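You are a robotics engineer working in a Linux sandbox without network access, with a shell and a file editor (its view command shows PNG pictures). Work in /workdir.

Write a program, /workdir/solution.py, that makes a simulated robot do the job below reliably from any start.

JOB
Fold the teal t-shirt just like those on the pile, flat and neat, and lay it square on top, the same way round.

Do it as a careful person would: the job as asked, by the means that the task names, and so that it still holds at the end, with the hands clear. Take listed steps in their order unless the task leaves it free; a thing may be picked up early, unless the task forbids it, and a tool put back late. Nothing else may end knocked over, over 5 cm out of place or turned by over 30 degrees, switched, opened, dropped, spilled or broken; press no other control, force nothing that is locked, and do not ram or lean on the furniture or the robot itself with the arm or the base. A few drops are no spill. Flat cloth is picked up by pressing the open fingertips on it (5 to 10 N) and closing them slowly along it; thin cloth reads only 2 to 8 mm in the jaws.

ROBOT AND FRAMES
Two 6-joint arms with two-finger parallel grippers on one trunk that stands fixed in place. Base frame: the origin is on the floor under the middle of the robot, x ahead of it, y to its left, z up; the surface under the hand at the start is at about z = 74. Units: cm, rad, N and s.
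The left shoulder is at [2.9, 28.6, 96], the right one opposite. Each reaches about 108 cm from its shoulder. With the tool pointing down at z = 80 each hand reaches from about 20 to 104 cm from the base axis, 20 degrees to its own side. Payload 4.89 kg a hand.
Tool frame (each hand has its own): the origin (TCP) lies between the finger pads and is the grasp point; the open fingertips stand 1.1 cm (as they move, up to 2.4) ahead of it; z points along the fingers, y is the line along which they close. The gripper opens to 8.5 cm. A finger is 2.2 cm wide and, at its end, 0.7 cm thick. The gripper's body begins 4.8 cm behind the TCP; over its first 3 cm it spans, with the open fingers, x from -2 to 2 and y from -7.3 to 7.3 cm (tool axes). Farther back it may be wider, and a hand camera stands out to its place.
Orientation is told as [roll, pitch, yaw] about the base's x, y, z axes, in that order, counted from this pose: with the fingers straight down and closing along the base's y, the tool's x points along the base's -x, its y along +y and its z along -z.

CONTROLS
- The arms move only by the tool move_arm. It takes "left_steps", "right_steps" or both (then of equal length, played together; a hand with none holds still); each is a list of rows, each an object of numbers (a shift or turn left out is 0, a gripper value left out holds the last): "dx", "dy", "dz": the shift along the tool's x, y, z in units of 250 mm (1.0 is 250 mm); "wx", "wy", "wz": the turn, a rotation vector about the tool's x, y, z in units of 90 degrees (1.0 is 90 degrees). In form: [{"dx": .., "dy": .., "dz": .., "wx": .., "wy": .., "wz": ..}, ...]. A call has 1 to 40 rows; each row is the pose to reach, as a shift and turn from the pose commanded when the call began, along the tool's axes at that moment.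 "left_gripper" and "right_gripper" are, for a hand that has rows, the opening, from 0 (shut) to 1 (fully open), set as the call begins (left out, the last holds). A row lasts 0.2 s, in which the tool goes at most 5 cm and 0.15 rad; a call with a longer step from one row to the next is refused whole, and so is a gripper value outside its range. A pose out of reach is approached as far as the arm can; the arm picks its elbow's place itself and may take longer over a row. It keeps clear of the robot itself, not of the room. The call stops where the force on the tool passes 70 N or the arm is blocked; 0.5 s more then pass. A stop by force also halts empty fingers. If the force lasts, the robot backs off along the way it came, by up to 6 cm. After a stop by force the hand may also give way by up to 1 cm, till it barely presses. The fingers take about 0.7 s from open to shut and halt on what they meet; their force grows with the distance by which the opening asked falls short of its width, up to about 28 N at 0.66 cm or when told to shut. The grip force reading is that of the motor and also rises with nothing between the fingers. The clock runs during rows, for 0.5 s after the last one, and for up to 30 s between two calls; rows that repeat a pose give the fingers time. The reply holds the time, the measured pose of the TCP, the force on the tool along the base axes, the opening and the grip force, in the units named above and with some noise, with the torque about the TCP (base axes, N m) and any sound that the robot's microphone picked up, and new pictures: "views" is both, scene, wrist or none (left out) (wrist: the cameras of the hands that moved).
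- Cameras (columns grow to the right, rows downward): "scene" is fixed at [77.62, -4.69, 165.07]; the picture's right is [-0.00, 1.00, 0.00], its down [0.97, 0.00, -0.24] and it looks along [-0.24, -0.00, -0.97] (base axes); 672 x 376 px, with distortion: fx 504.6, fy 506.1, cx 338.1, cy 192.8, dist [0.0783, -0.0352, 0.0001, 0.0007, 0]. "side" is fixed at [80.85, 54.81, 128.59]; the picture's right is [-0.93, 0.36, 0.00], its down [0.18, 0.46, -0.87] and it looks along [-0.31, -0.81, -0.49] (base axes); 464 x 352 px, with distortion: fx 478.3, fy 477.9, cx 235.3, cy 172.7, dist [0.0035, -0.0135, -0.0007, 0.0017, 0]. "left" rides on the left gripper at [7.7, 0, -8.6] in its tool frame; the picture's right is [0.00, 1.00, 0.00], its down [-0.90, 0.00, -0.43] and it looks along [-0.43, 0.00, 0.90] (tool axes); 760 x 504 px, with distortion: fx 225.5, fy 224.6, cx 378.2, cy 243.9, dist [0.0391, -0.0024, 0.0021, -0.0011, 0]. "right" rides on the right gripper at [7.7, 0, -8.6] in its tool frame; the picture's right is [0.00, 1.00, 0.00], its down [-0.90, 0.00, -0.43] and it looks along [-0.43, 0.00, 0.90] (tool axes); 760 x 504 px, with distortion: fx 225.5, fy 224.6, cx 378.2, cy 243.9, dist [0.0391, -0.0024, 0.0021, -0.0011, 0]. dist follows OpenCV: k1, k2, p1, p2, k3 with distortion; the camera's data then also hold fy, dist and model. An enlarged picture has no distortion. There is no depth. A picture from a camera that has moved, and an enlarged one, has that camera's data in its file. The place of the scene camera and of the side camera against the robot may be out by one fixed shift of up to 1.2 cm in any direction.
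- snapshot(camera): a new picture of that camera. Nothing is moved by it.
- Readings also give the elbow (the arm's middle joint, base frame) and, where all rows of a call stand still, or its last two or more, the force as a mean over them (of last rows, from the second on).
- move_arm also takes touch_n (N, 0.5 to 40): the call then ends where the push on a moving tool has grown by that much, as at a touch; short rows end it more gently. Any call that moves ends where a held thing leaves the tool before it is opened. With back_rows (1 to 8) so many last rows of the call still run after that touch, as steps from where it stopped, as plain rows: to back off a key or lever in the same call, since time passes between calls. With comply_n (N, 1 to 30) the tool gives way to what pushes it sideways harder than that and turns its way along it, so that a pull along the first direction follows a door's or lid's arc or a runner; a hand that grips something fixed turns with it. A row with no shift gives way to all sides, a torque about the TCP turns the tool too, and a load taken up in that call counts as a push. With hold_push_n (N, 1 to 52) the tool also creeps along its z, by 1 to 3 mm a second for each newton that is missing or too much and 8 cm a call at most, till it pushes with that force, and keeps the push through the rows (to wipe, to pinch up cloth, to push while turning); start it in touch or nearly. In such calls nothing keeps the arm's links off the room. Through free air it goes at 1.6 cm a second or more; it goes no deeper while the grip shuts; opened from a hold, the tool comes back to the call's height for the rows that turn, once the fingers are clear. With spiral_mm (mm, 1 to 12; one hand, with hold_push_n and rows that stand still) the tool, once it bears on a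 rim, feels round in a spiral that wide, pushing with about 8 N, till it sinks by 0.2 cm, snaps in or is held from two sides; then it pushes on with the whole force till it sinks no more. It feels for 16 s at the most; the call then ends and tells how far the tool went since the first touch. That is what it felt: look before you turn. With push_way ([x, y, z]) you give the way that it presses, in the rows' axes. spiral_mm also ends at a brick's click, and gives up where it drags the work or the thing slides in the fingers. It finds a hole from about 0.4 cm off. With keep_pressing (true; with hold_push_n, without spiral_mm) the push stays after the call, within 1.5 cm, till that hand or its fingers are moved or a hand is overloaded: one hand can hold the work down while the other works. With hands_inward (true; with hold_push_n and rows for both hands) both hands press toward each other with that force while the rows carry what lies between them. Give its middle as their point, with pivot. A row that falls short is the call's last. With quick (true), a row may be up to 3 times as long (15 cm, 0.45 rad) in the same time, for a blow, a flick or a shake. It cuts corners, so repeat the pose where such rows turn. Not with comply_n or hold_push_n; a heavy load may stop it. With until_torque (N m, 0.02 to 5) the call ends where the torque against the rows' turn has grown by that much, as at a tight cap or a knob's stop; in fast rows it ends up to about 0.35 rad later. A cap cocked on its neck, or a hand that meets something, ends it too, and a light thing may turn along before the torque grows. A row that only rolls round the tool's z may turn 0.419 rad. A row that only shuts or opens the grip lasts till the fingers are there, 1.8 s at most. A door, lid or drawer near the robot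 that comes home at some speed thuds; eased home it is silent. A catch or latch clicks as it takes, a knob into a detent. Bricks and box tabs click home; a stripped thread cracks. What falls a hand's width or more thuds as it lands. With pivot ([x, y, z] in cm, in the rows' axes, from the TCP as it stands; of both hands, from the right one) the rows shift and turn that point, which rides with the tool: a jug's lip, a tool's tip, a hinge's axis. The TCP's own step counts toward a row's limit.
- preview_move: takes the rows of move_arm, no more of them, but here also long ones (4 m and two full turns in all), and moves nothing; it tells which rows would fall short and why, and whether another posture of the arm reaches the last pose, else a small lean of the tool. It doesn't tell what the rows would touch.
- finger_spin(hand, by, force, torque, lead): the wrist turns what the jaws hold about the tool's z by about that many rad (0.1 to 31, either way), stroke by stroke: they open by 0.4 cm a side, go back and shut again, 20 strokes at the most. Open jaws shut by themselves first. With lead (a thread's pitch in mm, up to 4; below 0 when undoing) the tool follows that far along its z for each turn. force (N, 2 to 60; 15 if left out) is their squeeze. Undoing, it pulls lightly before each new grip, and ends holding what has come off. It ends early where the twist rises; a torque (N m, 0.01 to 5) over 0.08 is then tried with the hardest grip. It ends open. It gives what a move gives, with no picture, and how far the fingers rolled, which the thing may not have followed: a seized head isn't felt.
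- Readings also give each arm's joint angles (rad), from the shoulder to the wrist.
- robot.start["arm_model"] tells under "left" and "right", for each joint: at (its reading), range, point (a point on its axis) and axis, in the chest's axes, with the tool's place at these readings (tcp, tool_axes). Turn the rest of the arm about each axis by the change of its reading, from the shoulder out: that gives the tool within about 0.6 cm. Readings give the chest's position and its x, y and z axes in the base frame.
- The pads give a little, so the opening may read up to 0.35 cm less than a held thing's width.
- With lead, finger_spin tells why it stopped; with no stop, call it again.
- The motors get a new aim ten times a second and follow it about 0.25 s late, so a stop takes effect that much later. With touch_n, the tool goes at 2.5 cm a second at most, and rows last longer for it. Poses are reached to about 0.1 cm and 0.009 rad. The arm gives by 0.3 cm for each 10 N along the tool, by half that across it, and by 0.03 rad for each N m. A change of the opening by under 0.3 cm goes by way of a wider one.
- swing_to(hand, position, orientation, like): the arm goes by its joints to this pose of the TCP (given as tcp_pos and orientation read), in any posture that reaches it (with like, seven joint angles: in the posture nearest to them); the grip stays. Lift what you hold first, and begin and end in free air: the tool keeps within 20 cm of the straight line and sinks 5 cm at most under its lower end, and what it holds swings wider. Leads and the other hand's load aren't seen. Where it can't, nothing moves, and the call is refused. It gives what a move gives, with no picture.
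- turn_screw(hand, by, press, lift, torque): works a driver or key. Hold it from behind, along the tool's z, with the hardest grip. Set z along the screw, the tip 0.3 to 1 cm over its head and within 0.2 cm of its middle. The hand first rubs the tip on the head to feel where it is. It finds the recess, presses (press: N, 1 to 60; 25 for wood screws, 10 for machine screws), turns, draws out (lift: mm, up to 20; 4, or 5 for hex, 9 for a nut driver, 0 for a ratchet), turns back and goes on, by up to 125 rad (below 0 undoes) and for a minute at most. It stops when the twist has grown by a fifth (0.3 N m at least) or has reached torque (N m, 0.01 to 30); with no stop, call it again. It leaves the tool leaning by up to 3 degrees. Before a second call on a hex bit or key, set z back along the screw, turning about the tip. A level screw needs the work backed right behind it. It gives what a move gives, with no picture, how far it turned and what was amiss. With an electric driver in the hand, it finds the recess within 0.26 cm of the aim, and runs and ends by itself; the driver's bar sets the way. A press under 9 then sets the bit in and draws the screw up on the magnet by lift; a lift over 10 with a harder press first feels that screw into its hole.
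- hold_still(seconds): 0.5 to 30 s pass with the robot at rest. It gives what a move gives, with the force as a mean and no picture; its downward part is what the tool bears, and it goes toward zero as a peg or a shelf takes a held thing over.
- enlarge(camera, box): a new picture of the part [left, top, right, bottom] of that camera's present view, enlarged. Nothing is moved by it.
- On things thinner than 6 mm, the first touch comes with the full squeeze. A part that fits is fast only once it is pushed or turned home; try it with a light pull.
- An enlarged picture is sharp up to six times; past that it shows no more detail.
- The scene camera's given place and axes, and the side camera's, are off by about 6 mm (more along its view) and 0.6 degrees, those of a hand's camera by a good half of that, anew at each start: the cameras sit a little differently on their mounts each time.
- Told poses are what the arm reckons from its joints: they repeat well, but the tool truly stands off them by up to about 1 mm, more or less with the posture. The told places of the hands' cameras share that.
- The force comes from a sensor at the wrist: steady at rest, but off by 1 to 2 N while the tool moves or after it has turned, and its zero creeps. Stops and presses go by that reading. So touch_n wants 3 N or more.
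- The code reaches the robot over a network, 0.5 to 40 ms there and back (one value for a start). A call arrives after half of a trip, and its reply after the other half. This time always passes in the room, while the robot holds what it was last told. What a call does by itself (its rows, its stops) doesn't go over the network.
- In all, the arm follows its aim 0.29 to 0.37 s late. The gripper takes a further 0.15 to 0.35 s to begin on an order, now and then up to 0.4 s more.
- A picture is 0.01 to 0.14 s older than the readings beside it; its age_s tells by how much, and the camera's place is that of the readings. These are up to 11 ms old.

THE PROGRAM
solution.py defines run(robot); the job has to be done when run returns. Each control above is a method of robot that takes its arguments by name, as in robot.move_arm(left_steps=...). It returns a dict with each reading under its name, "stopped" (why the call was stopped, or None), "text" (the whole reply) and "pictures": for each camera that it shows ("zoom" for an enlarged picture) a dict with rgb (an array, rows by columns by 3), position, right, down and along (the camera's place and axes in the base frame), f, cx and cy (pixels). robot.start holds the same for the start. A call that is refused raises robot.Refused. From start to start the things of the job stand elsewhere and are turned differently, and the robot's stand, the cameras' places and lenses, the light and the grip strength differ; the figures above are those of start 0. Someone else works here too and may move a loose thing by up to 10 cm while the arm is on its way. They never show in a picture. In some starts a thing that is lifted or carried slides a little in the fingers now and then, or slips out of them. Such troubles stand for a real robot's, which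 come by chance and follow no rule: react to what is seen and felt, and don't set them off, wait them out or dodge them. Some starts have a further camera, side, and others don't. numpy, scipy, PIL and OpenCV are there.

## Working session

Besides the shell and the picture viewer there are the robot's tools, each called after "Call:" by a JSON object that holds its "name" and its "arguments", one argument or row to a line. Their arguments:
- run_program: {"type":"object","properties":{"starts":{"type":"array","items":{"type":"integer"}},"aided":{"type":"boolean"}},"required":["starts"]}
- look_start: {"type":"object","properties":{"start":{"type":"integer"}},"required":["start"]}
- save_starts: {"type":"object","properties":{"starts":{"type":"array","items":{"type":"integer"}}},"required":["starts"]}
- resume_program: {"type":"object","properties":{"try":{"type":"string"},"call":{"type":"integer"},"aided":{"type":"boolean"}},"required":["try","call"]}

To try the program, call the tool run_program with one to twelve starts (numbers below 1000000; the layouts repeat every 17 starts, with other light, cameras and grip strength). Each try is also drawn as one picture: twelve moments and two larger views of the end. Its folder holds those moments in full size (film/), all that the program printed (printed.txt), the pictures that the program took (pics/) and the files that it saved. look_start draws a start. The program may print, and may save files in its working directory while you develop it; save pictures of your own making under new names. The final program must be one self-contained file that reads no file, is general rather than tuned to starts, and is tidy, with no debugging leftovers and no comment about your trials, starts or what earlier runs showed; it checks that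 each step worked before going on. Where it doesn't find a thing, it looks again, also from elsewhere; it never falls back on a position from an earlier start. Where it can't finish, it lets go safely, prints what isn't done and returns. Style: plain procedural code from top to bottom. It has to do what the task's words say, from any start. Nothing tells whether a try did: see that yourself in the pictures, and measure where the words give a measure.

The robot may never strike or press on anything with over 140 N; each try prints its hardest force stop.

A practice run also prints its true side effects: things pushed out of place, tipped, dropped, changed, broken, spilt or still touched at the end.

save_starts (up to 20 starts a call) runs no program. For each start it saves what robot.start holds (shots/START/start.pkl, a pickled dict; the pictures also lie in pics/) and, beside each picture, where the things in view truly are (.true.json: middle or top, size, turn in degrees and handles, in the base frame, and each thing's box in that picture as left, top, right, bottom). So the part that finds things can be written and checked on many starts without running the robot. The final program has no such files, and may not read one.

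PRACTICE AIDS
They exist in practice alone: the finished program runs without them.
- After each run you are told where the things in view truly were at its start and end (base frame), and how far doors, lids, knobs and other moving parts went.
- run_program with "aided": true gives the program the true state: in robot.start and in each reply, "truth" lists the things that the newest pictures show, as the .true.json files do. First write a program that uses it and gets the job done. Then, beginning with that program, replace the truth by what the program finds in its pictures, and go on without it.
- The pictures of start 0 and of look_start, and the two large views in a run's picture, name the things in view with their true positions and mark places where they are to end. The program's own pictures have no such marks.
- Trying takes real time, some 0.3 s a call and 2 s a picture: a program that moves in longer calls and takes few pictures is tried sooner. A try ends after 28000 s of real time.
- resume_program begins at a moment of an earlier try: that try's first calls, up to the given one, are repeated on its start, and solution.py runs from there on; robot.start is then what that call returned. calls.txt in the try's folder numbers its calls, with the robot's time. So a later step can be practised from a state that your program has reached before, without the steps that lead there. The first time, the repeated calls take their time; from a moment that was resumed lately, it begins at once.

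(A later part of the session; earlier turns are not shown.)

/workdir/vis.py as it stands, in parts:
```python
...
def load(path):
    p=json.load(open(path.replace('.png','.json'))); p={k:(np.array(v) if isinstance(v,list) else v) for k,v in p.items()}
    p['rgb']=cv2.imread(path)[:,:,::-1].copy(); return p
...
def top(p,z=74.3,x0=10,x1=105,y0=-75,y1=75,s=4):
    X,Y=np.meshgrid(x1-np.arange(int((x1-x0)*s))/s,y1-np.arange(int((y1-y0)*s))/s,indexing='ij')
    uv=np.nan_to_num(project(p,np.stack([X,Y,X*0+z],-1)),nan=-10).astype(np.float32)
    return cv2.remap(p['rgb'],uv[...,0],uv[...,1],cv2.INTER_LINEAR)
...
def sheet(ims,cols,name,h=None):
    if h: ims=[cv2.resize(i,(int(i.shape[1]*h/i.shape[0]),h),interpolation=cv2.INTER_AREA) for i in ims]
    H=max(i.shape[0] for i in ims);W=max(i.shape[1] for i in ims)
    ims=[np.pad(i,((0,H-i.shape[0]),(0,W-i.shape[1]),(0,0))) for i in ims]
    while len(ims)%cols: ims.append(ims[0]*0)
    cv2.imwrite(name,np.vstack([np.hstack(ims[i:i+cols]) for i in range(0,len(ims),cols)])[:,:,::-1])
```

View /workdir/tmp/a1.png

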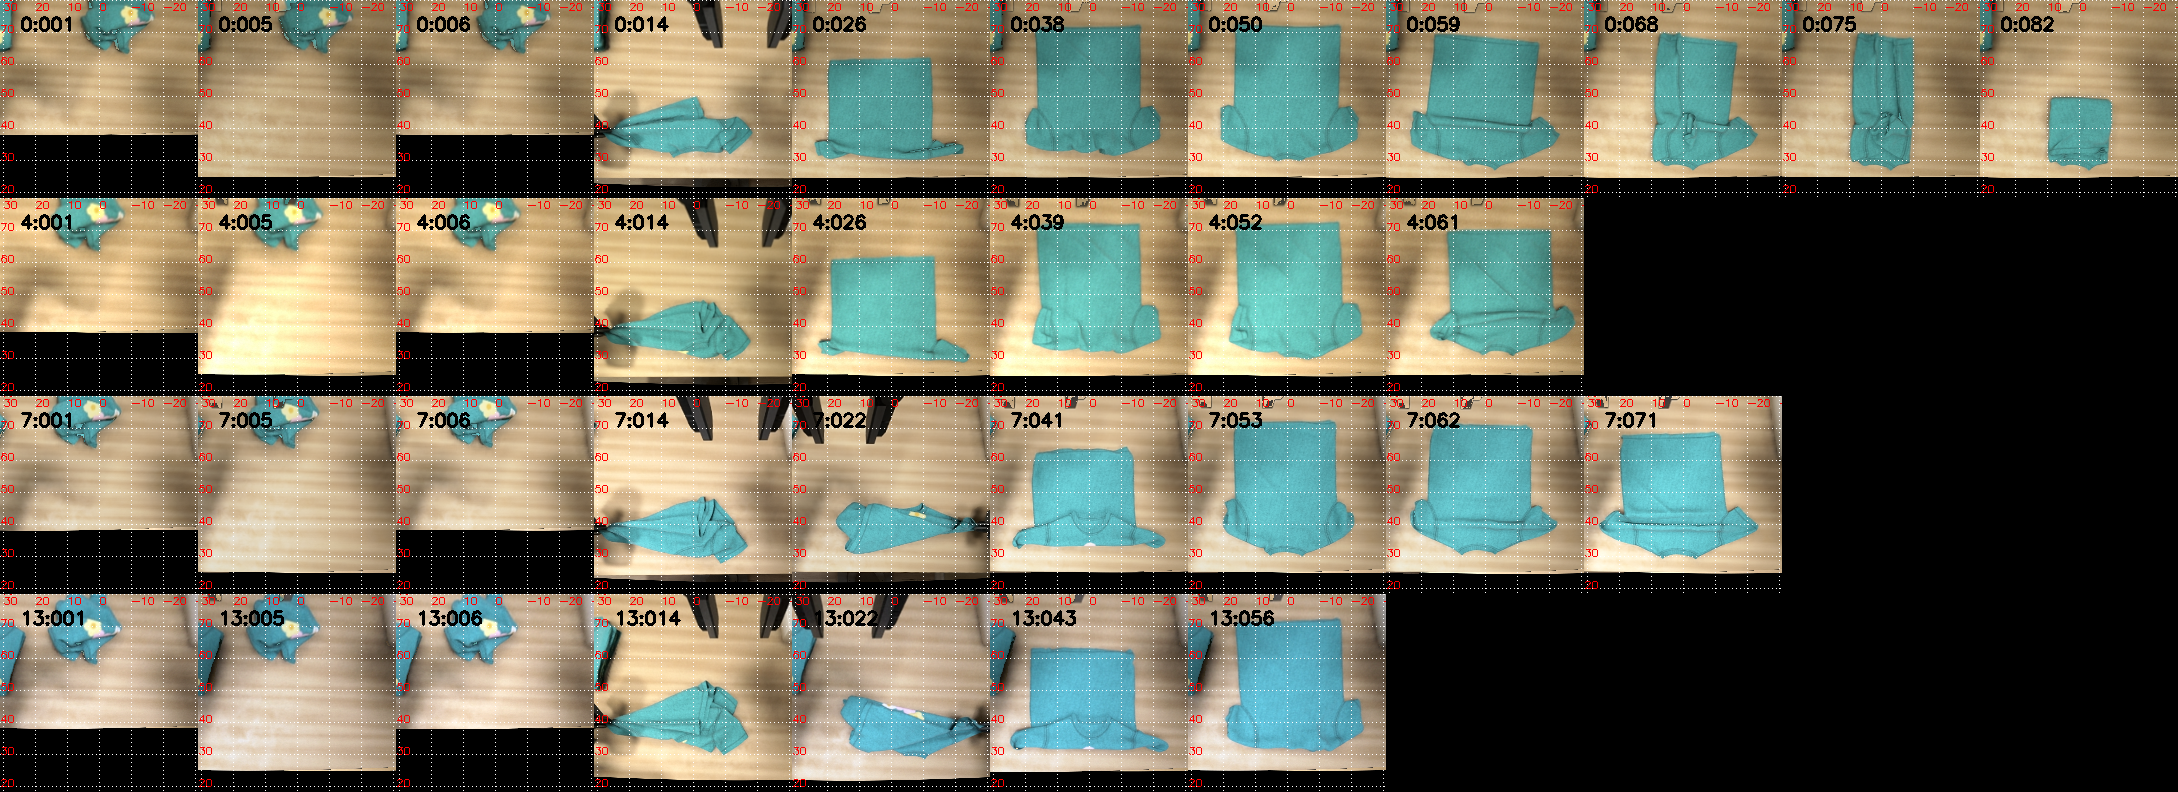

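View /workdir/tmp/a2.png

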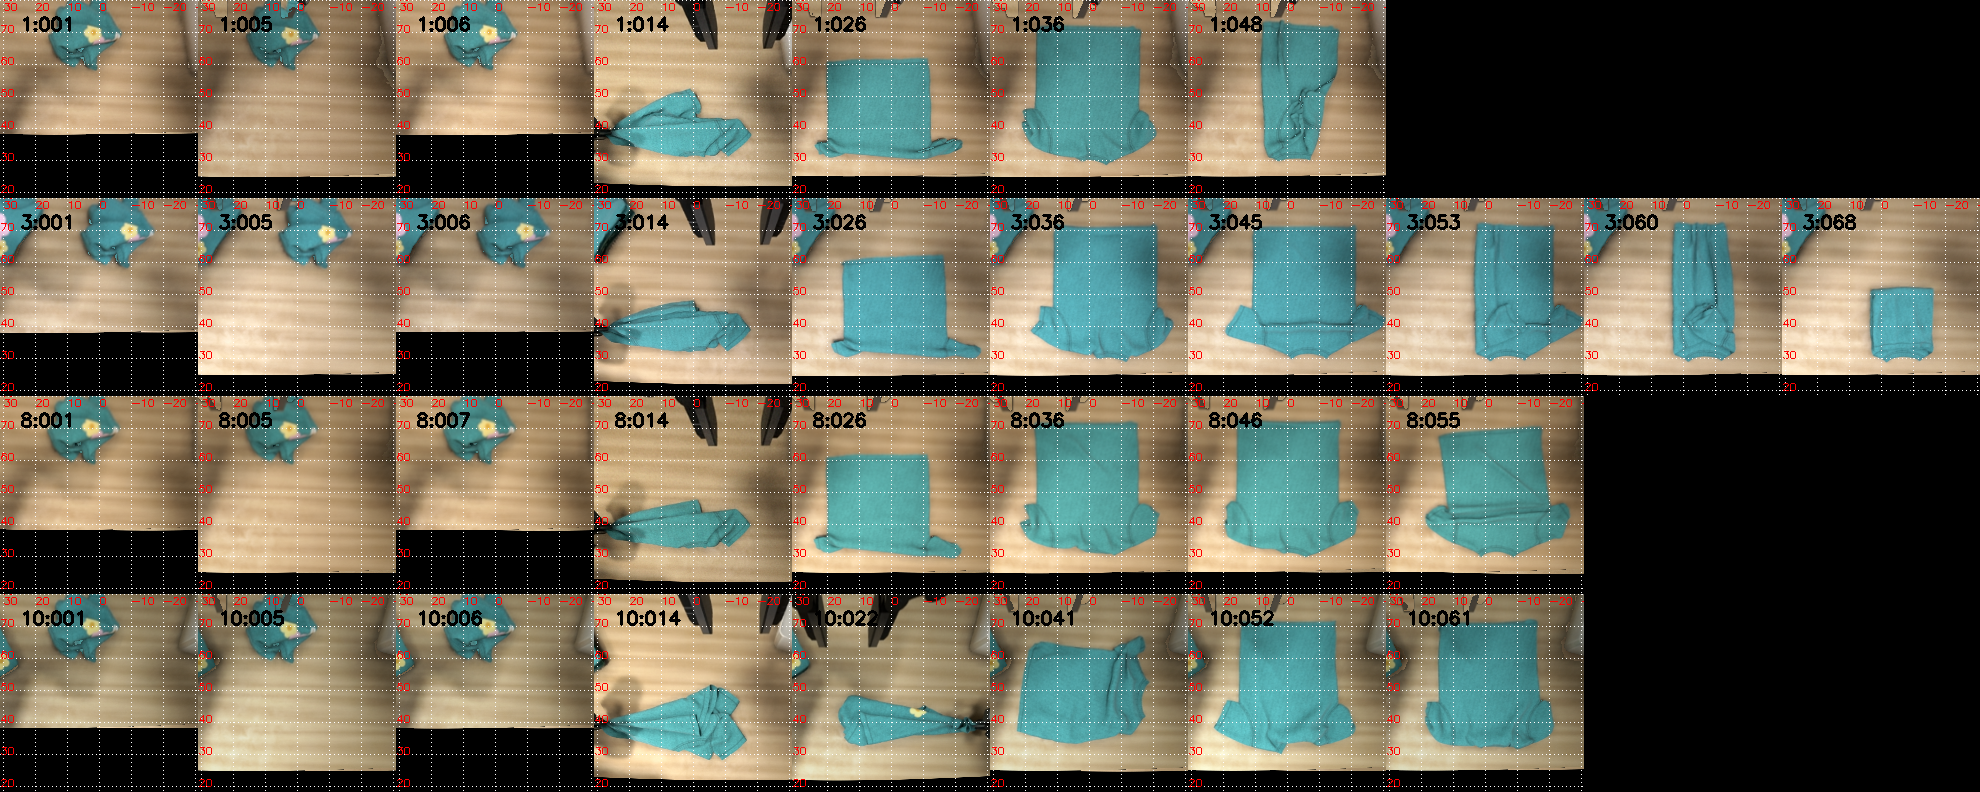

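View /workdir/tmp/a3.png

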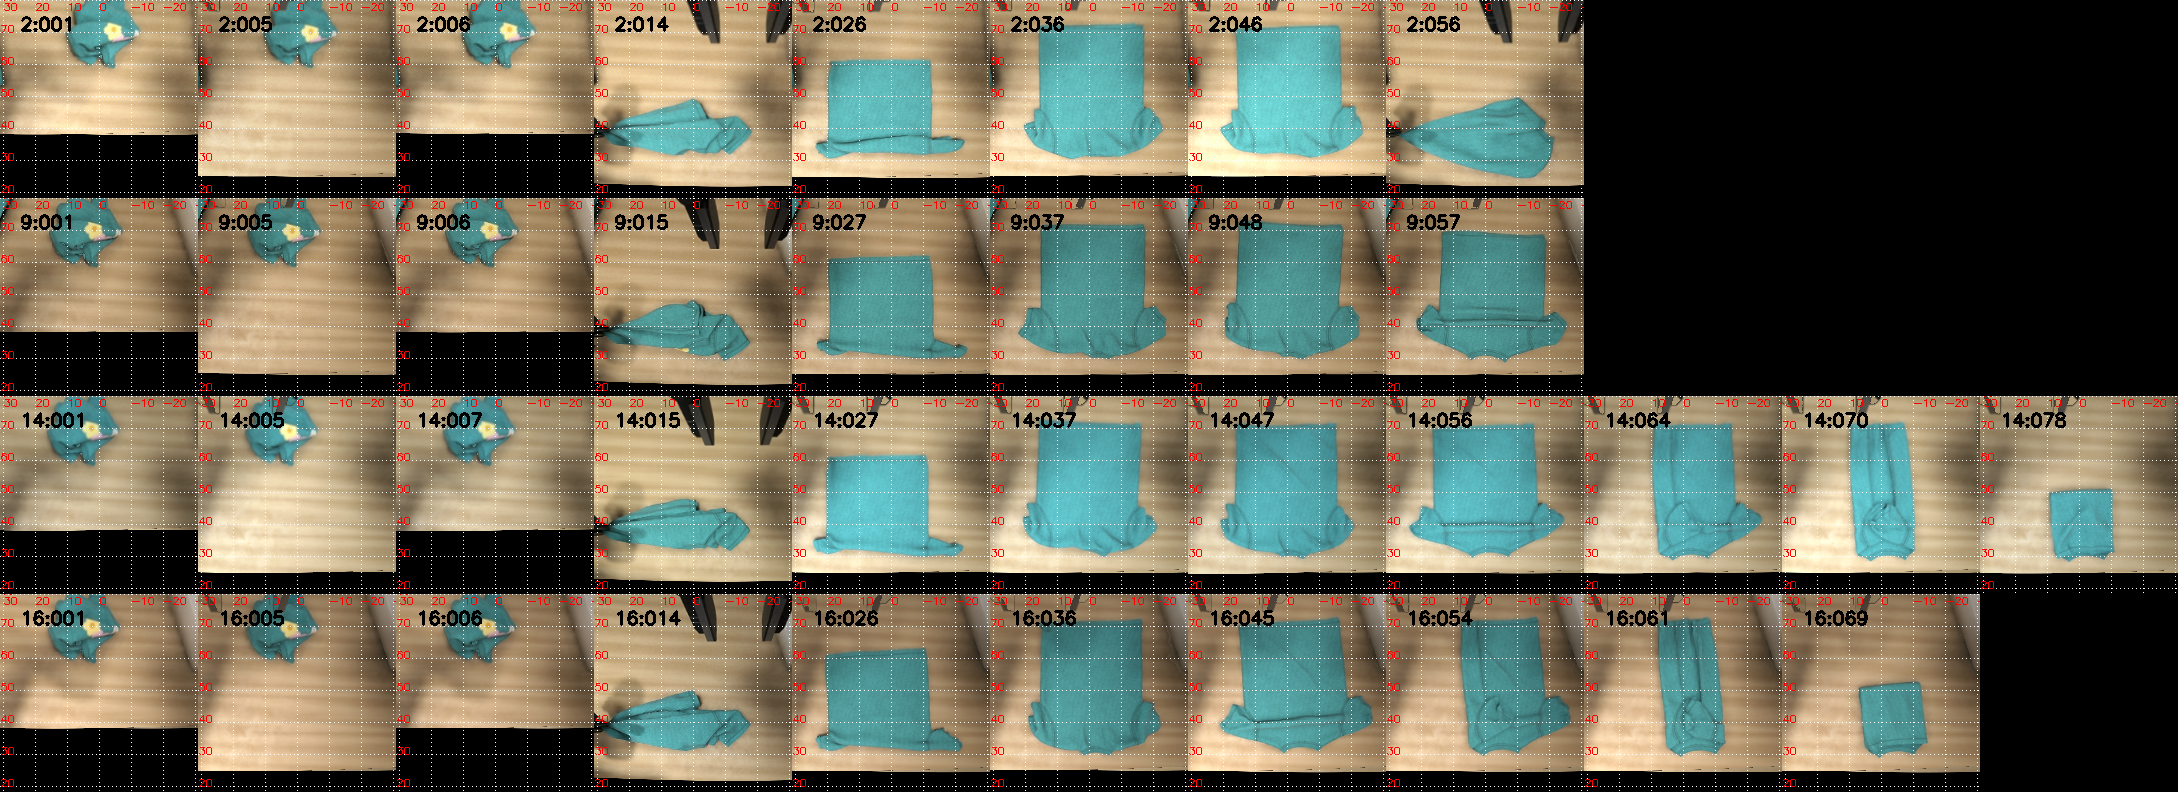

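```bash
cd /workdir && grep -vE "^(PINCH|end|PILE)" tmp/sum.txt | cut -c1-150
```

```text
== 0
hem 7.78 [73.15, -10.5] [0.25, 0.97] 279.88
tail 41.99
hem 0.49 [61.5, 3.69] [-1.0, -0.03] 991.88
hem 0.63 [61.51, 3.63] [-1.0, -0.02] 1018.0
flat 31.3 41.72 1.0 [16.54, 16.8, 17.15, 17.58] [15.58, 15.4, 14.97, 14.6] [23.04, 13.69] 1018.0 0.0
hem 0.55 [71.5, 0.42] [-1.0, 0.0] 1325.91
flat 39.75 25.53 1.0 [15.99, 15.94, 15.76, 15.8] [15.83, 16.04, 16.0, 15.96] [19.9, 21.79] 1325.91 0.0
hem 0.52 [71.75, -0.18] [-1.0, 0.03] 1393.69
flat 41.56 16.07 1.0 [15.89, 15.96, 15.88, 16.0] [16.15, 16.06, 16.19, 16.26] [19.91, 22.16] 1393.69 0.0
sleeves {'left': np.float64(19.088074457038726), 'right': np.float64(21.40660005995261)}
hem 0.66 [68.12, -0.99] [-1.0, 0.09] 1347.88
flat 40.27 12.06 1.0 [16.16, 16.46, 16.82, 17.16] [15.88, 15.55, 15.23, 15.1] [22.4, 20.68] 1347.88 0.0
sleeves {'left': np.float64(21.910700404231243), 'right': np.float64(22.09500664205102)}
side [8.24, 8.43, 8.62, 8.76, 8.91, 8.92, 8.84, 8.77, 8.85, 8.87, 8.79, 8.47, 8.03, 8.28, 8.47, 8.66, 8.83, 8.78]
side [9.22, 9.29, 9.56, 9.7, 9.77, 9.84, 9.92, 9.99, 10.06, 10.13, 10.17, 10.01, 9.81, 9.61, 9.74, 9.77, 9.63, 9.56]
packet 21.55 [9.0, 9.03, 8.94, 8.85, 8.76, 8.69] [9.7, 9.79, 9.82, 9.7, 9.56, 9.59] 18.87
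END 20.68 24.44 [0.47, 0.34] [2.62, -0.77]
== 4
hem 8.25 [79.82, 8.79] [-0.77, -0.64] 256.62
tail 41.65
hem 0.78 [61.0, 3.67] [-1.0, -0.02] 978.09
hem 0.47 [61.2, 3.63] [-1.0, -0.03] 1014.31
flat 32.66 17.65 0.9 [20.51, 22.37, 25.04, 29.8] [11.9, 13.36, 11.74, 9.45] [15.85, 5.03] 1014.31 0.0
hem 0.62 [71.62, 0.7] [-1.0, 0.01] 1281.53
flat 39.5 29.03 1.0 [15.73, 15.59, 15.47, 15.22] [15.53, 15.78, 16.03, 16.03] [16.72, 21.37] 1281.53 0.0
hem 0.45 [71.69, 0.06] [-1.0, -0.02] 1344.59
flat 41.79 12.32 1.0 [16.35, 16.77, 16.94, 17.36] [15.38, 15.29, 15.06, 14.68] [21.27, 18.38] 1344.59 0.0
sleeves {'left': np.float64(20.254611543512183), 'right': np.float64(17.57825119276203)}
hem 0.44 [69.75, -3.65] [-1.0, -0.0] 1222.91
flat 38.0 17.3 1.0 [15.66, 15.37, 15.33, 15.04] [15.61, 15.89, 16.18, 16.22] [20.9, 20.95] 1222.91 0.0
== 7
hem 8.02 [73.77, 0.12] [0.38, 0.92] 281.19
tail 40.87
tail 41.3
hem 1.77 [32.61, 8.18] [1.0, 0.09] 696.56
hem 1.15 [62.75, 2.26] [-1.0, -0.0] 1002.34
flat 30.27 48.33 1.0 [16.25, 16.17, 16.06, 16.09] [15.57, 15.67, 15.52, 15.62] [21.01, 16.25] 1002.34 0.0
hem 0.54 [71.75, 1.36] [-1.0, -0.0] 1323.91
flat 41.49 14.81 1.0 [15.94, 16.07, 15.94, 16.07] [15.62, 15.49, 15.37, 15.49] [18.88, 19.66] 1323.91 0.0
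sleeves {'left': np.float64(19.243018160772923), 'right': np.float64(19.78491178498102)}
hem 0.57 [70.87, 1.9] [-1.0, 0.01] 1315.69
flat 40.37 14.87 1.0 [15.85, 15.83, 15.86, 15.93] [15.87, 15.7, 15.78, 15.86] [19.71, 21.69] 1315.69 0.0
sleeves {'left': np.float64(20.44233408389098), 'right': np.float64(23.10826006077672)}
hem 0.42 [68.15, 4.36] [-1.0, -0.03] 1281.66
flat 38.9 16.38 1.0 [16.23, 16.34, 16.43, 16.51] [15.3, 15.24, 15.26, 15.31] [19.66, 24.48] 1281.66 0.0
== 13
hem 8.12 [67.28, -0.99] [0.35, 0.94] 281.44
tail 40.87
tail 39.94
hem 2.01 [47.43, -7.6] [-0.78, 0.62] 649.31
hem 1.06 [63.06, 2.48] [-1.0, 0.03] 998.91
flat 30.2 47.09 1.0 [16.18, 16.29, 16.39, 16.49] [15.34, 15.73, 15.65, 15.55] [18.7, 15.81] 998.91 0.0
hem 0.65 [72.0, -0.31] [-1.0, -0.04] 1317.28
flat 39.88 14.68 0.99 [16.92, 17.36, 17.81, 18.32] [15.66, 15.16, 14.46, 14.01] [23.48, 16.43] 1317.28 0.0
== 1
hem 8.1 [67.53, 0.34] [0.69, 0.73] 279.0
tail 41.75
hem 0.49 [61.65, 3.99] [-1.0, -0.04] 980.34
hem 0.26 [61.48, 4.21] [-1.0, -0.03] 994.0
flat 31.08 36.84 1.0 [16.13, 16.5, 16.62, 16.98] [15.51, 15.28, 15.03, 15.01] [22.16, 14.32] 994.0 0.0
hem 0.37 [71.87, 0.28] [-1.0, 0.01] 1360.19
flat 42.55 11.84 1.0 [16.41, 16.66, 16.92, 17.18] [15.65, 15.25, 14.99, 14.73] [19.93, 18.36] 1360.19 0.0
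sleeves {'left': np.float64(21.17765338987225), 'right': np.float64(16.943893101314146)}
side [8.84, 8.72, 8.34, 7.97, 7.85, 7.56, 7.35, 6.88, 6.35, 5.89, 5.52, 5.14, 4.54, 4.15, 3.45, 2.84, 2.46, 2.09]
== 3
hem 7.48 [68.73, -9.89] [0.18, 0.98] 275.22
tail 41.42
hem 0.66 [62.0, 0.22] [-1.0, -0.05] 997.44
hem 0.56 [61.73, -0.08] [-1.0, -0.05] 1004.75
flat 32.21 18.02 0.9 [20.41, 22.6, 25.03, 30.15] [12.01, 13.28, 11.62, 9.57] [16.21, 5.1] 1004.75 0.0
hem 0.42 [71.38, -4.43] [-1.0, -0.01] 1342.31
flat 41.69 11.68 1.0 [16.18, 16.46, 16.75, 17.03] [15.49, 15.33, 15.18, 14.65] [21.19, 17.34] 1342.31 0.0
sleeves {'left': np.float64(23.50269970014423), 'right': np.float64(17.571404088292848)}
hem 0.4 [71.25, -4.87] [-1.0, 0.0] 1348.97
flat 40.67 15.1 1.0 [16.01, 15.89, 15.97, 16.29] [15.72, 15.65, 15.57, 15.49] [24.43, 20.08] 1348.97 0.0
sleeves {'left': np.float64(24.071309436670077), 'right': np.float64(23.242008756721788)}
side [8.01, 8.32, 8.62, 8.68, 8.75, 9.05, 9.1, 9.16, 9.22, 9.22, 9.08, 9.14, 9.2, 9.25, 9.31, 9.31, 9.17, 9.22]
side [8.08, 8.26, 8.43, 8.6, 8.8, 8.98, 9.2, 9.37, 9.54, 9.49, 9.63, 9.61, 9.54, 9.47, 9.16, 8.84, 9.24, 9.42]
packet 22.35 [9.12, 9.22, 9.3, 9.38, 9.48, 9.42] [9.64, 9.59, 9.51, 9.17, 9.05, 9.23] 19.13
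END 20.66 24.65 [0.13, -0.33] [0.54, -3.14]
== 8
hem 8.15 [67.85, 1.18] [0.71, 0.7] 268.81
tail 41.44
hem 0.6 [61.37, 4.13] [-1.0, -0.01] 961.34
hem 0.55 [61.4, 3.87] [-1.0, -0.01] 998.94
flat 31.88 19.49 0.9 [20.01, 22.01, 24.22, 29.9] [11.88, 13.18, 11.47, 9.72] [16.45, 5.49] 998.94 0.0
hem 0.49 [71.37, 0.45] [-1.0, -0.01] 1325.12
flat 40.72 13.43 0.99 [16.45, 16.82, 17.21, 17.71] [15.11, 14.97, 14.47, 13.97] [22.48, 17.33] 1325.12 0.0
hem 0.33 [71.88, -0.27] [-1.0, 0.01] 1347.16
flat 41.72 11.56 1.0 [16.25, 16.58, 16.91, 17.53] [15.33, 14.88, 14.55, 14.22] [21.31, 17.98] 1347.16 0.0
sleeves {'left': np.float64(21.597750190739035), 'right': np.float64(18.11846740162932)}
hem 0.55 [69.25, -1.53] [-1.0, -0.08] 1261.31
flat 39.41 14.44 1.0 [15.62, 15.49, 15.34, 15.23] [15.5, 15.54, 15.68, 15.93] [17.06, 20.29] 1261.31 0.0
== 10
hem 7.54 [68.36, -1.31] [0.4, 0.92] 279.47
tail 40.44
tail 40.68
hem 1.96 [45.3, -6.65] [-0.86, 0.5] 532.19
hem 1.61 [51.45, 21.0] [-0.15, -0.99] 1094.38
flat 38.95 14.56 1.0 [15.03, 15.42, 15.78, 15.72] [14.95, 14.72, 14.49, 14.58] [10.67, 19.92] 1094.38 0.0
hem 0.97 [71.95, 0.39] [-1.0, 0.0] 1301.06
flat 41.21 8.3 0.99 [14.41, 14.13, 13.77, 13.31] [15.8, 16.33, 17.11, 17.89] [18.16, 22.66] 1301.06 0.0
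hem 0.67 [71.77, -0.49] [-1.0, -0.02] 1292.09
flat 39.97 23.47 1.0 [15.48, 15.73, 15.91, 16.04] [15.3, 15.13, 15.16, 15.23] [19.95, 19.04] 1292.09 0.0
== 2
hem 7.72 [68.45, -6.11] [0.3, 0.95] 285.0
tail 41.73
hem 0.73 [61.4, 4.12] [-1.0, -0.01] 967.16
hem 0.7 [61.2, 4.16] [-1.0, -0.01] 970.19
flat 30.11 39.11 1.0 [16.12, 16.22, 16.07, 16.17] [15.69, 15.83, 15.69, 15.87] [16.84, 21.16] 970.19 0.0
hem 0.62 [72.25, -0.02] [-1.0, -0.03] 1362.66
flat 41.33 22.26 1.0 [16.03, 16.12, 16.21, 16.04] [16.26, 15.92, 15.84, 15.75] [20.02, 20.67] 1362.66 0.0
hem 0.62 [71.62, 0.11] [-1.0, -0.04] 1347.75
flat 40.6 15.19 0.99 [16.94, 17.4, 18.01, 18.58] [15.6, 14.89, 14.42, 13.62] [23.44, 16.87] 1347.75 0.0
tail 45.25
hem 3.62 [53.41, -0.87] [-0.91, 0.42] 826.56
== 9
hem 7.88 [64.4, 2.06] [0.83, 0.56] 265.16
tail 41.45
hem 0.7 [61.38, 4.44] [-1.0, -0.04] 989.91
hem 0.65 [61.44, 3.93] [-1.0, -0.03] 1012.72
flat 31.68 25.15 0.93 [19.44, 21.02, 22.74, 28.77] [13.34, 13.26, 12.41, 10.69] [17.56, 7.51] 1012.72 0.0
hem 0.66 [71.5, -0.88] [-1.0, 0.0] 1393.62
flat 41.25 20.36 1.0 [16.16, 16.26, 16.36, 16.47] [15.89, 15.79, 15.68, 15.58] [23.2, 21.37] 1393.62 0.0
hem 0.54 [71.87, -1.26] [-1.0, 0.06] 1366.56
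flat 41.62 11.03 1.0 [16.25, 16.51, 16.58, 16.78] [15.75, 15.49, 15.24, 14.99] [20.38, 20.61] 1366.56 0.0
sleeves {'left': np.float64(19.801058386054006), 'right': np.float64(19.452728799450657)}
hem 0.52 [68.88, -2.86] [-1.0, 0.06] 1303.81
flat 39.28 14.35 1.0 [15.99, 15.88, 15.85, 15.82] [15.98, 16.02, 16.26, 16.51] [21.36, 21.68] 1303.81 0.0
== 14
hem 7.91 [64.22, 2.85] [0.82, 0.57] 290.59
tail 41.21
hem 0.79 [61.5, 4.62] [-1.0, -0.03] 989.72
hem 0.57 [61.49, 4.8] [-1.0, -0.03] 1012.97
flat 31.86 21.31 0.91 [19.99, 21.96, 24.14, 30.31] [12.46, 13.25, 12.02, 10.05] [16.74, 6.15] 1012.97 0.0
hem 0.4 [71.88, -0.43] [-1.0, 0.04] 1328.5
flat 41.44 7.22 0.99 [16.6, 17.1, 17.49, 18.1] [15.37, 14.86, 14.48, 13.91] [21.85, 17.93] 1328.5 0.0
hem 0.43 [71.13, 0.58] [-1.0, -0.01] 1324.06
flat 41.61 10.36 1.0 [15.87, 16.1, 16.33, 16.56] [15.27, 15.29, 15.06, 14.83] [20.72, 18.56] 1324.06 0.0
sleeves {'left': np.float64(20.778750384601636), 'right': np.float64(18.17064893310261)}
hem 0.58 [70.88, 0.77] [-1.0, -0.04] 1350.59
flat 40.8 15.19 1.0 [15.85, 15.81, 16.02, 16.22] [15.71, 15.78, 15.85, 15.89] [22.88, 20.76] 1350.59 0.0
sleeves {'left': np.float64(23.42325838794159), 'right': np.float64(22.459298485874008)}
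side [8.65, 8.78, 9.18, 9.3, 9.42, 9.54, 9.67, 9.79, 9.82, 9.75, 9.65, 9.71, 9.64, 9.64, 9.57, 9.5, 9.48, 9.24]
side [8.52, 8.77, 9.01, 9.12, 9.22, 9.2, 9.3, 9.36, 9.44, 9.48, 9.49, 9.56, 9.46, 9.53, 9.44, 9.3, 8.92, 8.78]
packet 21.46 [9.85, 9.77, 9.79, 9.86, 9.71, 9.46] [9.43, 9.5, 9.39, 9.41, 9.0, 8.82] 19.37
END 20.5 23.23 [-0.75, -2.13] [-1.08, -5.25]
== 16
hem 8.02 [64.49, 2.58] [0.83, 0.56] 268.16
tail 41.24
hem 0.56 [62.6, 4.87] [-1.0, -0.06] 1026.78
hem 0.47 [62.37, 5.38] [-1.0, -0.06] 1021.53
flat 32.68 17.27 0.89 [20.57, 22.6, 24.85, 30.3] [11.33, 13.23, 11.7, 9.68] [16.1, 4.87] 1021.53 0.0
hem 0.47 [71.63, -0.37] [-1.0, -0.01] 1341.19
flat 41.67 12.86 1.0 [15.98, 16.23, 16.48, 16.8] [15.45, 15.2, 14.95, 14.92] [20.07, 19.13] 1341.19 0.0
sleeves {'left': np.float64(20.268086175508298), 'right': np.float64(18.1722356876546)}
hem 0.38 [71.62, -0.73] [-1.0, -0.06] 1346.66
flat 40.58 15.71 1.0 [15.79, 15.9, 16.01, 16.11] [15.46, 15.49, 15.66, 15.77] [22.06, 22.72] 1346.66 0.0
sleeves {'left': np.float64(23.300177487694704), 'right': np.float64(21.99221590517417)}
side [8.34, 8.71, 8.95, 9.13, 9.32, 9.54, 9.5, 9.59, 9.54, 9.51, 9.45, 9.44, 9.31, 9.35, 9.33, 9.1, 9.28, 9.31]
side [7.89, 8.1, 8.31, 8.54, 8.73, 8.87, 8.94, 8.99, 9.04, 9.0, 9.01, 9.05, 8.92, 8.93, 8.79, 8.53, 8.56, 8.61]
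packet 21.99 [9.72, 9.59, 9.5, 9.44, 9.42, 9.34] [9.21, 9.23, 9.33, 9.29, 9.3, 9.22] 19.1
END 19.68 26.43 [0.17, -0.43] [-0.17, -3.98]
END 19.79 22.74 [0.85, -2.84] [0.35, -4.46]
```

```bash
cd /workdir && python3 - <<'E'
import glob,cv2
from vis import *
ims=[]
for s in (0,3,14,16):
    fs=sorted(glob.glob(f'runs/020_start{s}/pics/*zoom.png'))
    print(s,[f[-12:] for f in fs])
    fs=fs[:5] if len(fs)<=5 else fs[:4]+fs[-1:]
    ims+=[cv2.imread(f)[:,:,::-1].copy() for f in fs]
sheet(ims,5,'tmp/a.png',h=290)
E
```

```text
0 ['051_zoom.png', '060_zoom.png', '076_zoom.png', '084_zoom.png', '101_zoom.png']
3 ['037_zoom.png', '046_zoom.png', '061_zoom.png', '069_zoom.png', '087_zoom.png']
14 ['048_zoom.png', '057_zoom.png', '072_zoom.png', '079_zoom.png', '097_zoom.png']
16 ['038_zoom.png', '047_zoom.png', '062_zoom.png', '070_zoom.png', '095_zoom.png', '100_zoom.png']
```

View /workdir/tmp/a.png

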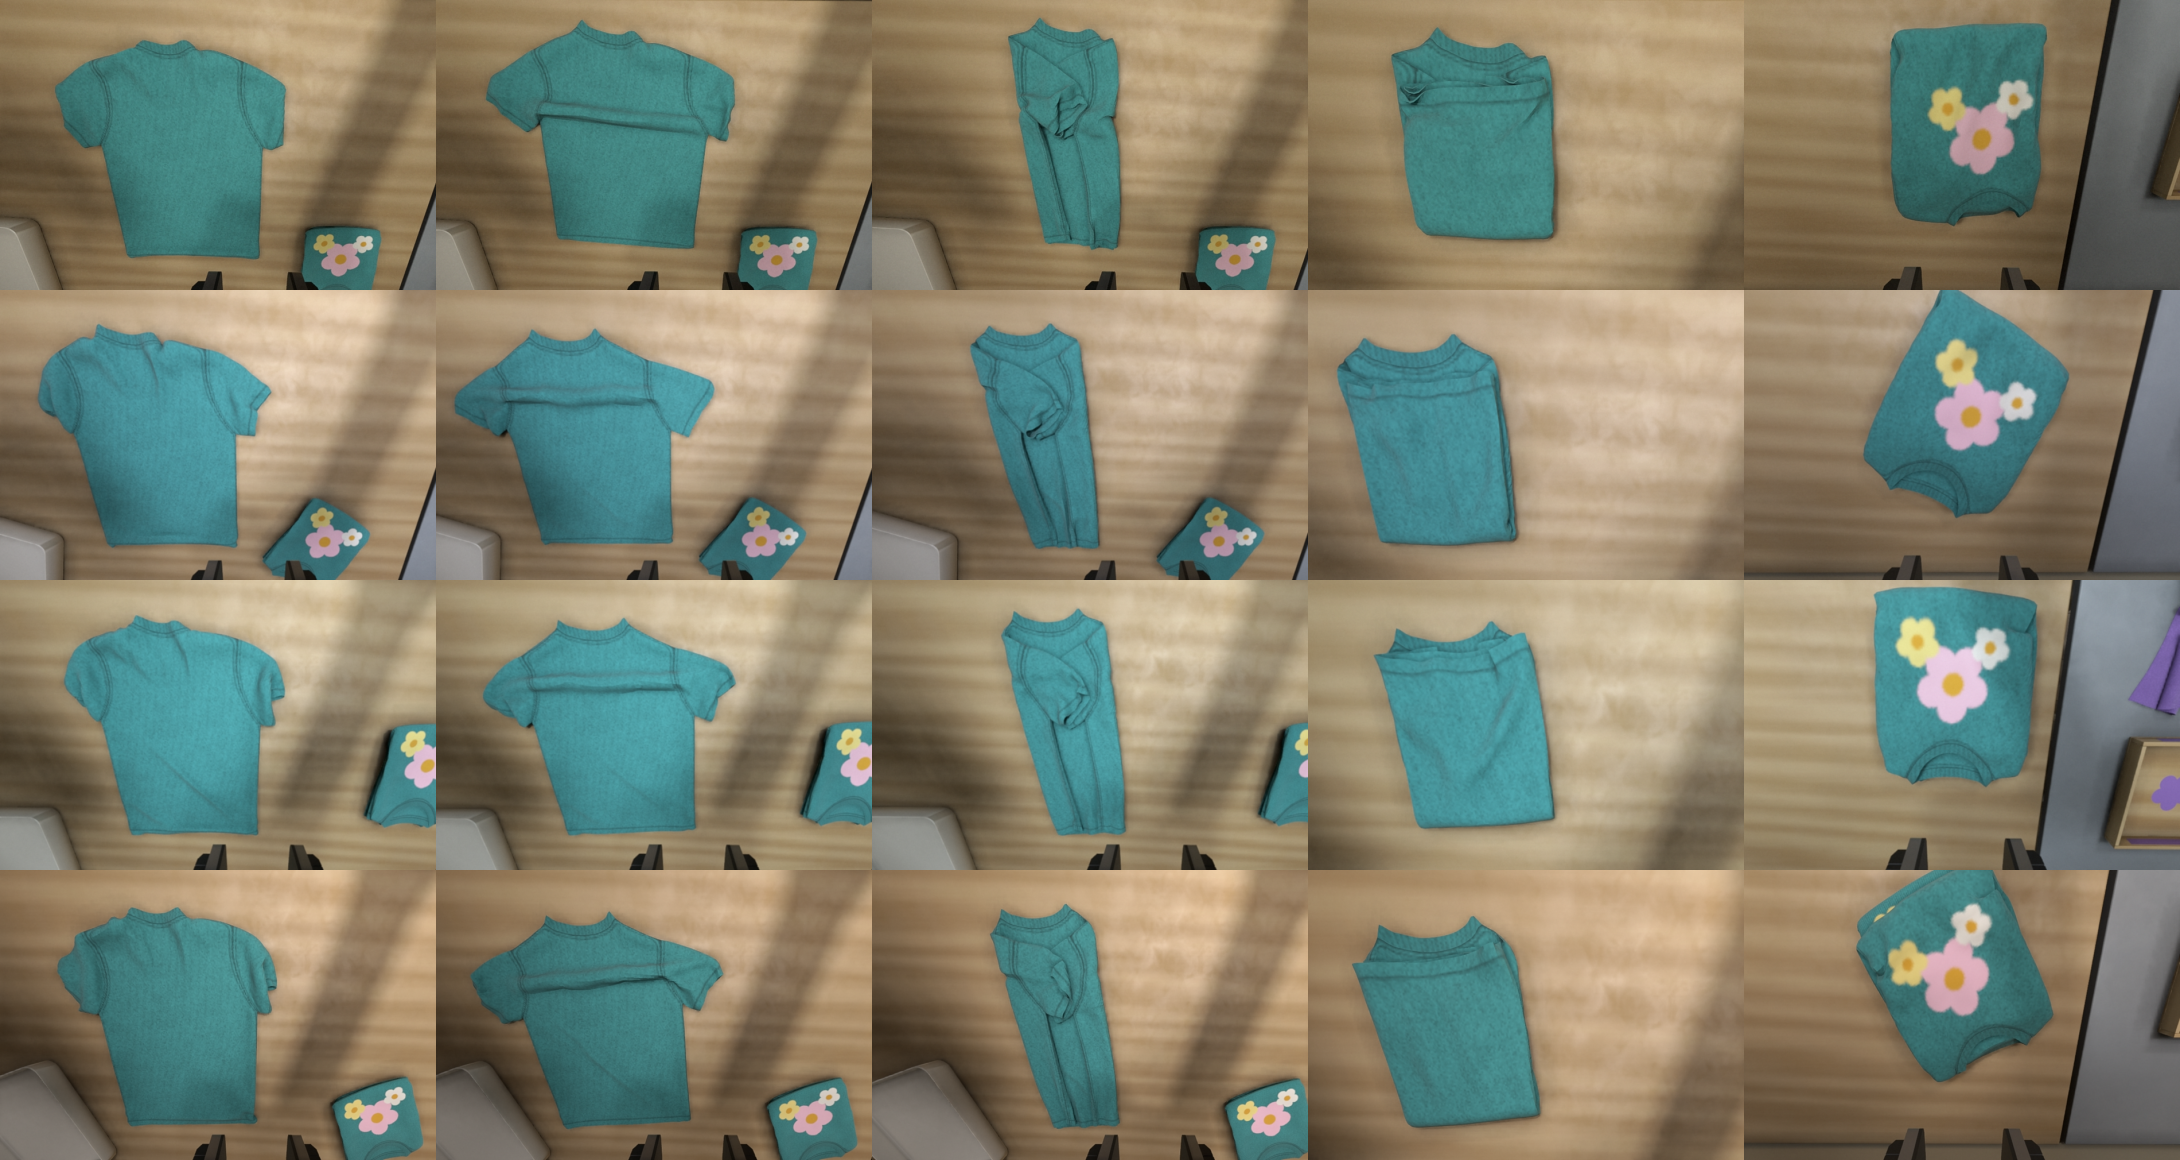

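```bash
cd /workdir && grep -v "^LOOK" runs/020_start3/log.txt | cut -c1-170 | head -48; for s in 0 3 14 16; do grep LOOK runs/020_start$s/log.txt | tail -4 | python3 -c "
import sys,re,ast
for l in sys.stdin:
    t=l.split(' ',2); a=ast.literal_eval('['+t[2].replace('] [(','], [(').replace('] []','], []')+']'); print($s,t[1],a[0][0][3] if a[0] else None,end='; ')
print()"; done; ls runs/020_start3/film
```

```text
variant 3 {'tol': 6, 'limit': 135, 'film': 0, 'away': 1}
variant 3 {'tol': 6, 'limit': 135, 'film': 0, 'away': 1}
t=1.8  ('l', [51.3, 14.97, 116.26], [0.8, 0.9, 0.5], 3.57, 0.0) ('r', [51.3, -15.01, 116.29], [0.9, -0.5, 0.0], 3.57, 0.1)
t=3.9  ('l', [73.56, 36.08, 107.41], [-0.7, 0.4, 0.8], 3.57, 0.1)
t=5.3  ('l', [73.59, 22.07, 107.4], [0.0, 1.0, -0.5], 3.57, 0.0)
PILE [71.77, 30.06] -120.93 18.41 22.22 3.83 [-0.23, -4.71]
t=7.2  ('l', [51.98, 14.97, 116.39], [0.1, 0.7, -0.4], 3.57, 0.0) ('r', [52.0, -15.0, 116.4], [0.2, -0.6, 0.0], 3.57, 0.1)
t=8.4  ('l', [51.35, 14.95, 116.34], [-0.5, 0.9, -0.4], 3.57, 0.0) ('r', [51.31, -15.08, 116.25], [1.2, -0.4, 0.1], 3.57, 0.0)
hem 7.48 [68.73, -9.89] [0.18, 0.98] 275.22
t=11.6  ('l', [76.81, -5.51, 104.38], [-0.3, 0.3, -0.4], 3.57, 0.0) ('r', [44.97, -36.0, 104.37], [0.0, 0.1, 0.3], 3.57, 0.1)
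end [9.26, -6.67] [-0.75, 0.66]
PINCH ('left', [78.0, -9.5], -0.72)
t=14.4  ('l', [77.83, -9.34, 76.52], [-0.3, 2.1, 6.4], 5.27, 0.6)
t=20.0  ('l', [77.77, -9.45, 76.86], [-1.4, -0.3, 10.1], 0.68, 18.2)
t=27.2  ('l', [38.95, 23.99, 79.97], [0.4, 0.2, -0.7], 0.68, 17.7)
t=28.7  ('r', [45.99, -13.99, 108.44], [-0.2, -0.7, 0.4], 3.57, 0.1)
tail 41.42
PINCH ('right', [38.9, -15.9], -0.07)
t=31.6  ('r', [38.91, -15.89, 76.44], [-1.8, -0.3, 7.2], 4.08, 1.0)
t=34.0  ('r', [39.03, -15.79, 76.61], [0.0, 3.3, 11.3], 0.27, 35.7)
t=38.0  ('l', [57.99, 14.42, 114.36], [1.1, 0.2, -1.5], 0.68, 17.8) ('r', [58.01, -23.53, 114.36], [0.3, 0.2, -0.4], 0.27, 35.8)
t=40.0 stopped in row 1 (right hand): the force on the tool changed by as muc ('l', [58.01, 17.01, 114.4], [-0.5, -1.7, -0.7], 0.68, 18.3) ('r', [57.99, -26.07, 114.4], [
t=43.4  ('l', [34.88, 16.48, 78.41], [-0.5, -1.4, -0.2], 0.68, 18.1) ('r', [34.93, -25.76, 78.42], [-0.2, 1.5, 0.8], 0.27, 36.1)
t=44.8  ('r', [34.93, -25.76, 78.42], [-0.2, 0.3, 0.4], 3.47, 0.0)
t=47.8  ('r', [51.94, -5.98, 116.34], [-0.4, 0.1, 0.1], 3.47, 0.1)
hem 0.66 [62.0, 0.22] [-1.0, -0.05] 997.44
t=49.2  ('l', [34.91, 16.52, 78.41], [-0.4, 0.8, 0.6], 3.47, 0.2) ('r', [51.93, -6.04, 116.37], [-0.3, 0.0, 1.3], 3.47, 0.1)
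t=52.3  ('l', [51.98, 15.05, 116.34], [-0.9, 0.2, 1.2], 3.47, 0.0) ('r', [51.94, -15.12, 116.39], [-0.1, -0.2, 0.5], 3.47, 0.0)
hem 0.56 [61.73, -0.08] [-1.0, -0.05] 1004.75
flat 32.21 18.02 0.9 [20.41, 22.6, 25.03, 30.15] [12.01, 13.28, 11.62, 9.57] [16.21, 5.1] 1004.75 0.0
PINCH ('left', [59.7, 13.7], -1.52) ('right', [61.5, -13.9], 1.62)
t=56.4  ('l', [59.7, 13.72, 76.5], [-2.2, 1.8, 9.7], 3.54, 1.2) ('r', [61.43, -14.05, 76.49], [-0.5, -2.8, 8.5], 3.54, 0.7)
t=57.8  ('l', [59.68, 13.68, 76.62], [-1.6, 1.3, 13.2], 0.27, 35.9) ('r', [61.45, -14.01, 76.61], [-1.6, -1.6, 11.7], 0.24, 35.9)
t=61.2  ('l', [39.97, 8.31, 120.43], [-1.8, 0.7, 3.1], 0.27, 35.9) ('r', [39.97, -17.45, 120.39], [0.5, -1.5, 0.6], 0.24, 35.8)
t=63.1 stopped in row 1 (left hand): the force on the tool changed by as much ('l', [39.93, 10.84, 120.4], [0.8, -3.0, -0.4], 0.27, 35.5) ('r', [39.98, -20.0, 120.43], [-
t=67.5  ('l', [71.04, 10.45, 76.81], [-0.3, -2.1, -0.3], 0.27, 35.7) ('r', [71.3, -20.04, 76.97], [-1.1, 2.2, 0.8], 0.24, 36.0)
t=68.9  ('l', [71.05, 10.56, 76.89], [-0.1, -0.5, 1.6], 3.54, 0.0) ('r', [71.26, -20.12, 77.04], [-0.9, -0.8, 2.7], 3.57, 0.0)
t=72.5  ('l', [52.01, 15.08, 116.33], [1.5, -0.6, -3.0], 3.47, 0.0) ('r', [52.03, -15.17, 116.34], [-0.5, 1.5, -0.6], 3.57, 0.1)
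hem 0.42 [71.38, -4.43] [-1.0, -0.01] 1342.31
flat 41.69 11.68 1.0 [16.18, 16.46, 16.75, 17.03] [15.49, 15.33, 15.18, 14.65] [21.19, 17.34] 1342.31 0.0
sleeves {'left': np.float64(23.50269970014423), 'right': np.float64(17.571404088292848)}
PINCH ('left', [38.7, 17.0], 0.07) ('right', [41.3, -24.5], 0.07)
t=75.8  ('l', [38.59, 17.12, 76.53], [-2.1, -1.1, 7.7], 2.99, 0.7) ('r', [41.33, -24.98, 76.65], [-2.5, 2.2, 11.6], 3.13, 1.7)
t=77.2  ('l', [38.67, 17.08, 76.6], [0.5, -2.3, 9.9], 0.24, 36.0) ('r', [41.36, -25.0, 76.73], [-2.6, 3.6, 14.3], 0.24, 35.6)
t=78.2  ('l', [38.73, 16.87, 78.91], [1.0, -0.7, -2.3], 0.24, 35.6) ('r', [41.77, -24.7, 78.94], [-1.2, 1.5, -0.9], 0.24, 35.7)
t=81.3 stopped in row 2 (right hand): the force on the tool changed by as muc ('l', [38.57, 18.44, 77.95], [0.2, -3.1, 0.3], 0.24, 35.3) ('r', [42.09, -30.14, 77.99], [0.
t=82.7  ('l', [38.57, 18.52, 77.96], [-0.7, 0.1, -0.2], 3.54, 0.1) ('r', [42.18, -30.16, 78.03], [0.1, 0.3, 0.6], 3.54, 0.0)
t=85.5  ('l', [51.91, 14.9, 116.49], [-0.6, 0.4, -0.4], 3.54, 0.0) ('r', [52.02, -15.02, 116.44], [0.0, 0.1, 0.1], 3.54, 0.0)
0 161.8 78.2; 0 164.5 78.2; 0 166.0 78.2; 0 198.9 81.6; 
3 127.7 77.8; 3 130.0 77.8; 3 131.6 77.8; 3 163.7 81.4; 
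14 152.9 77.6; 14 155.6 77.6; 14 157.0 77.6; 14 191.4 81.2; 
16 144.0 77.9; 16 145.4 77.9; 16 178.2 81.6; 16 187.1 81.6; 
00_0s.png
01_12s.png
02_27s.png
03_40s.png
04_56s.png
05_69s.png
06_89s.png
07_102s.png
08_117s.png
09_132s.png
10_150s.png
11_164s.png
```

```bash
cd /workdir && python3 - <<'E'
import glob,cv2
from vis import *
ims=[]
for s,n in ((0,26),(4,26),(1,26),(3,26),(8,26),(2,26),(9,27),(14,27),(16,26),(7,41),(13,43)):
    p=load(f'runs/020_start{s}/pics/{n:03d}_left.png'); q=load(f'runs/020_start{s}/pics/{n:03d}_right.png')
    kw=dict(x0=26,x1=46,y0=-28,y1=28,s=11)
    a,b=top(p,**kw),top(q,**kw); w=a.shape[1]//2
    im=np.hstack([a[:,:w],b[:,w:]]); cv2.putText(im,str(s),(10,30),0,0.8,(255,0,0),2); ims.append(im)
sheet(ims,3,'tmp/a.png')
E
```

```text
(no output)
```

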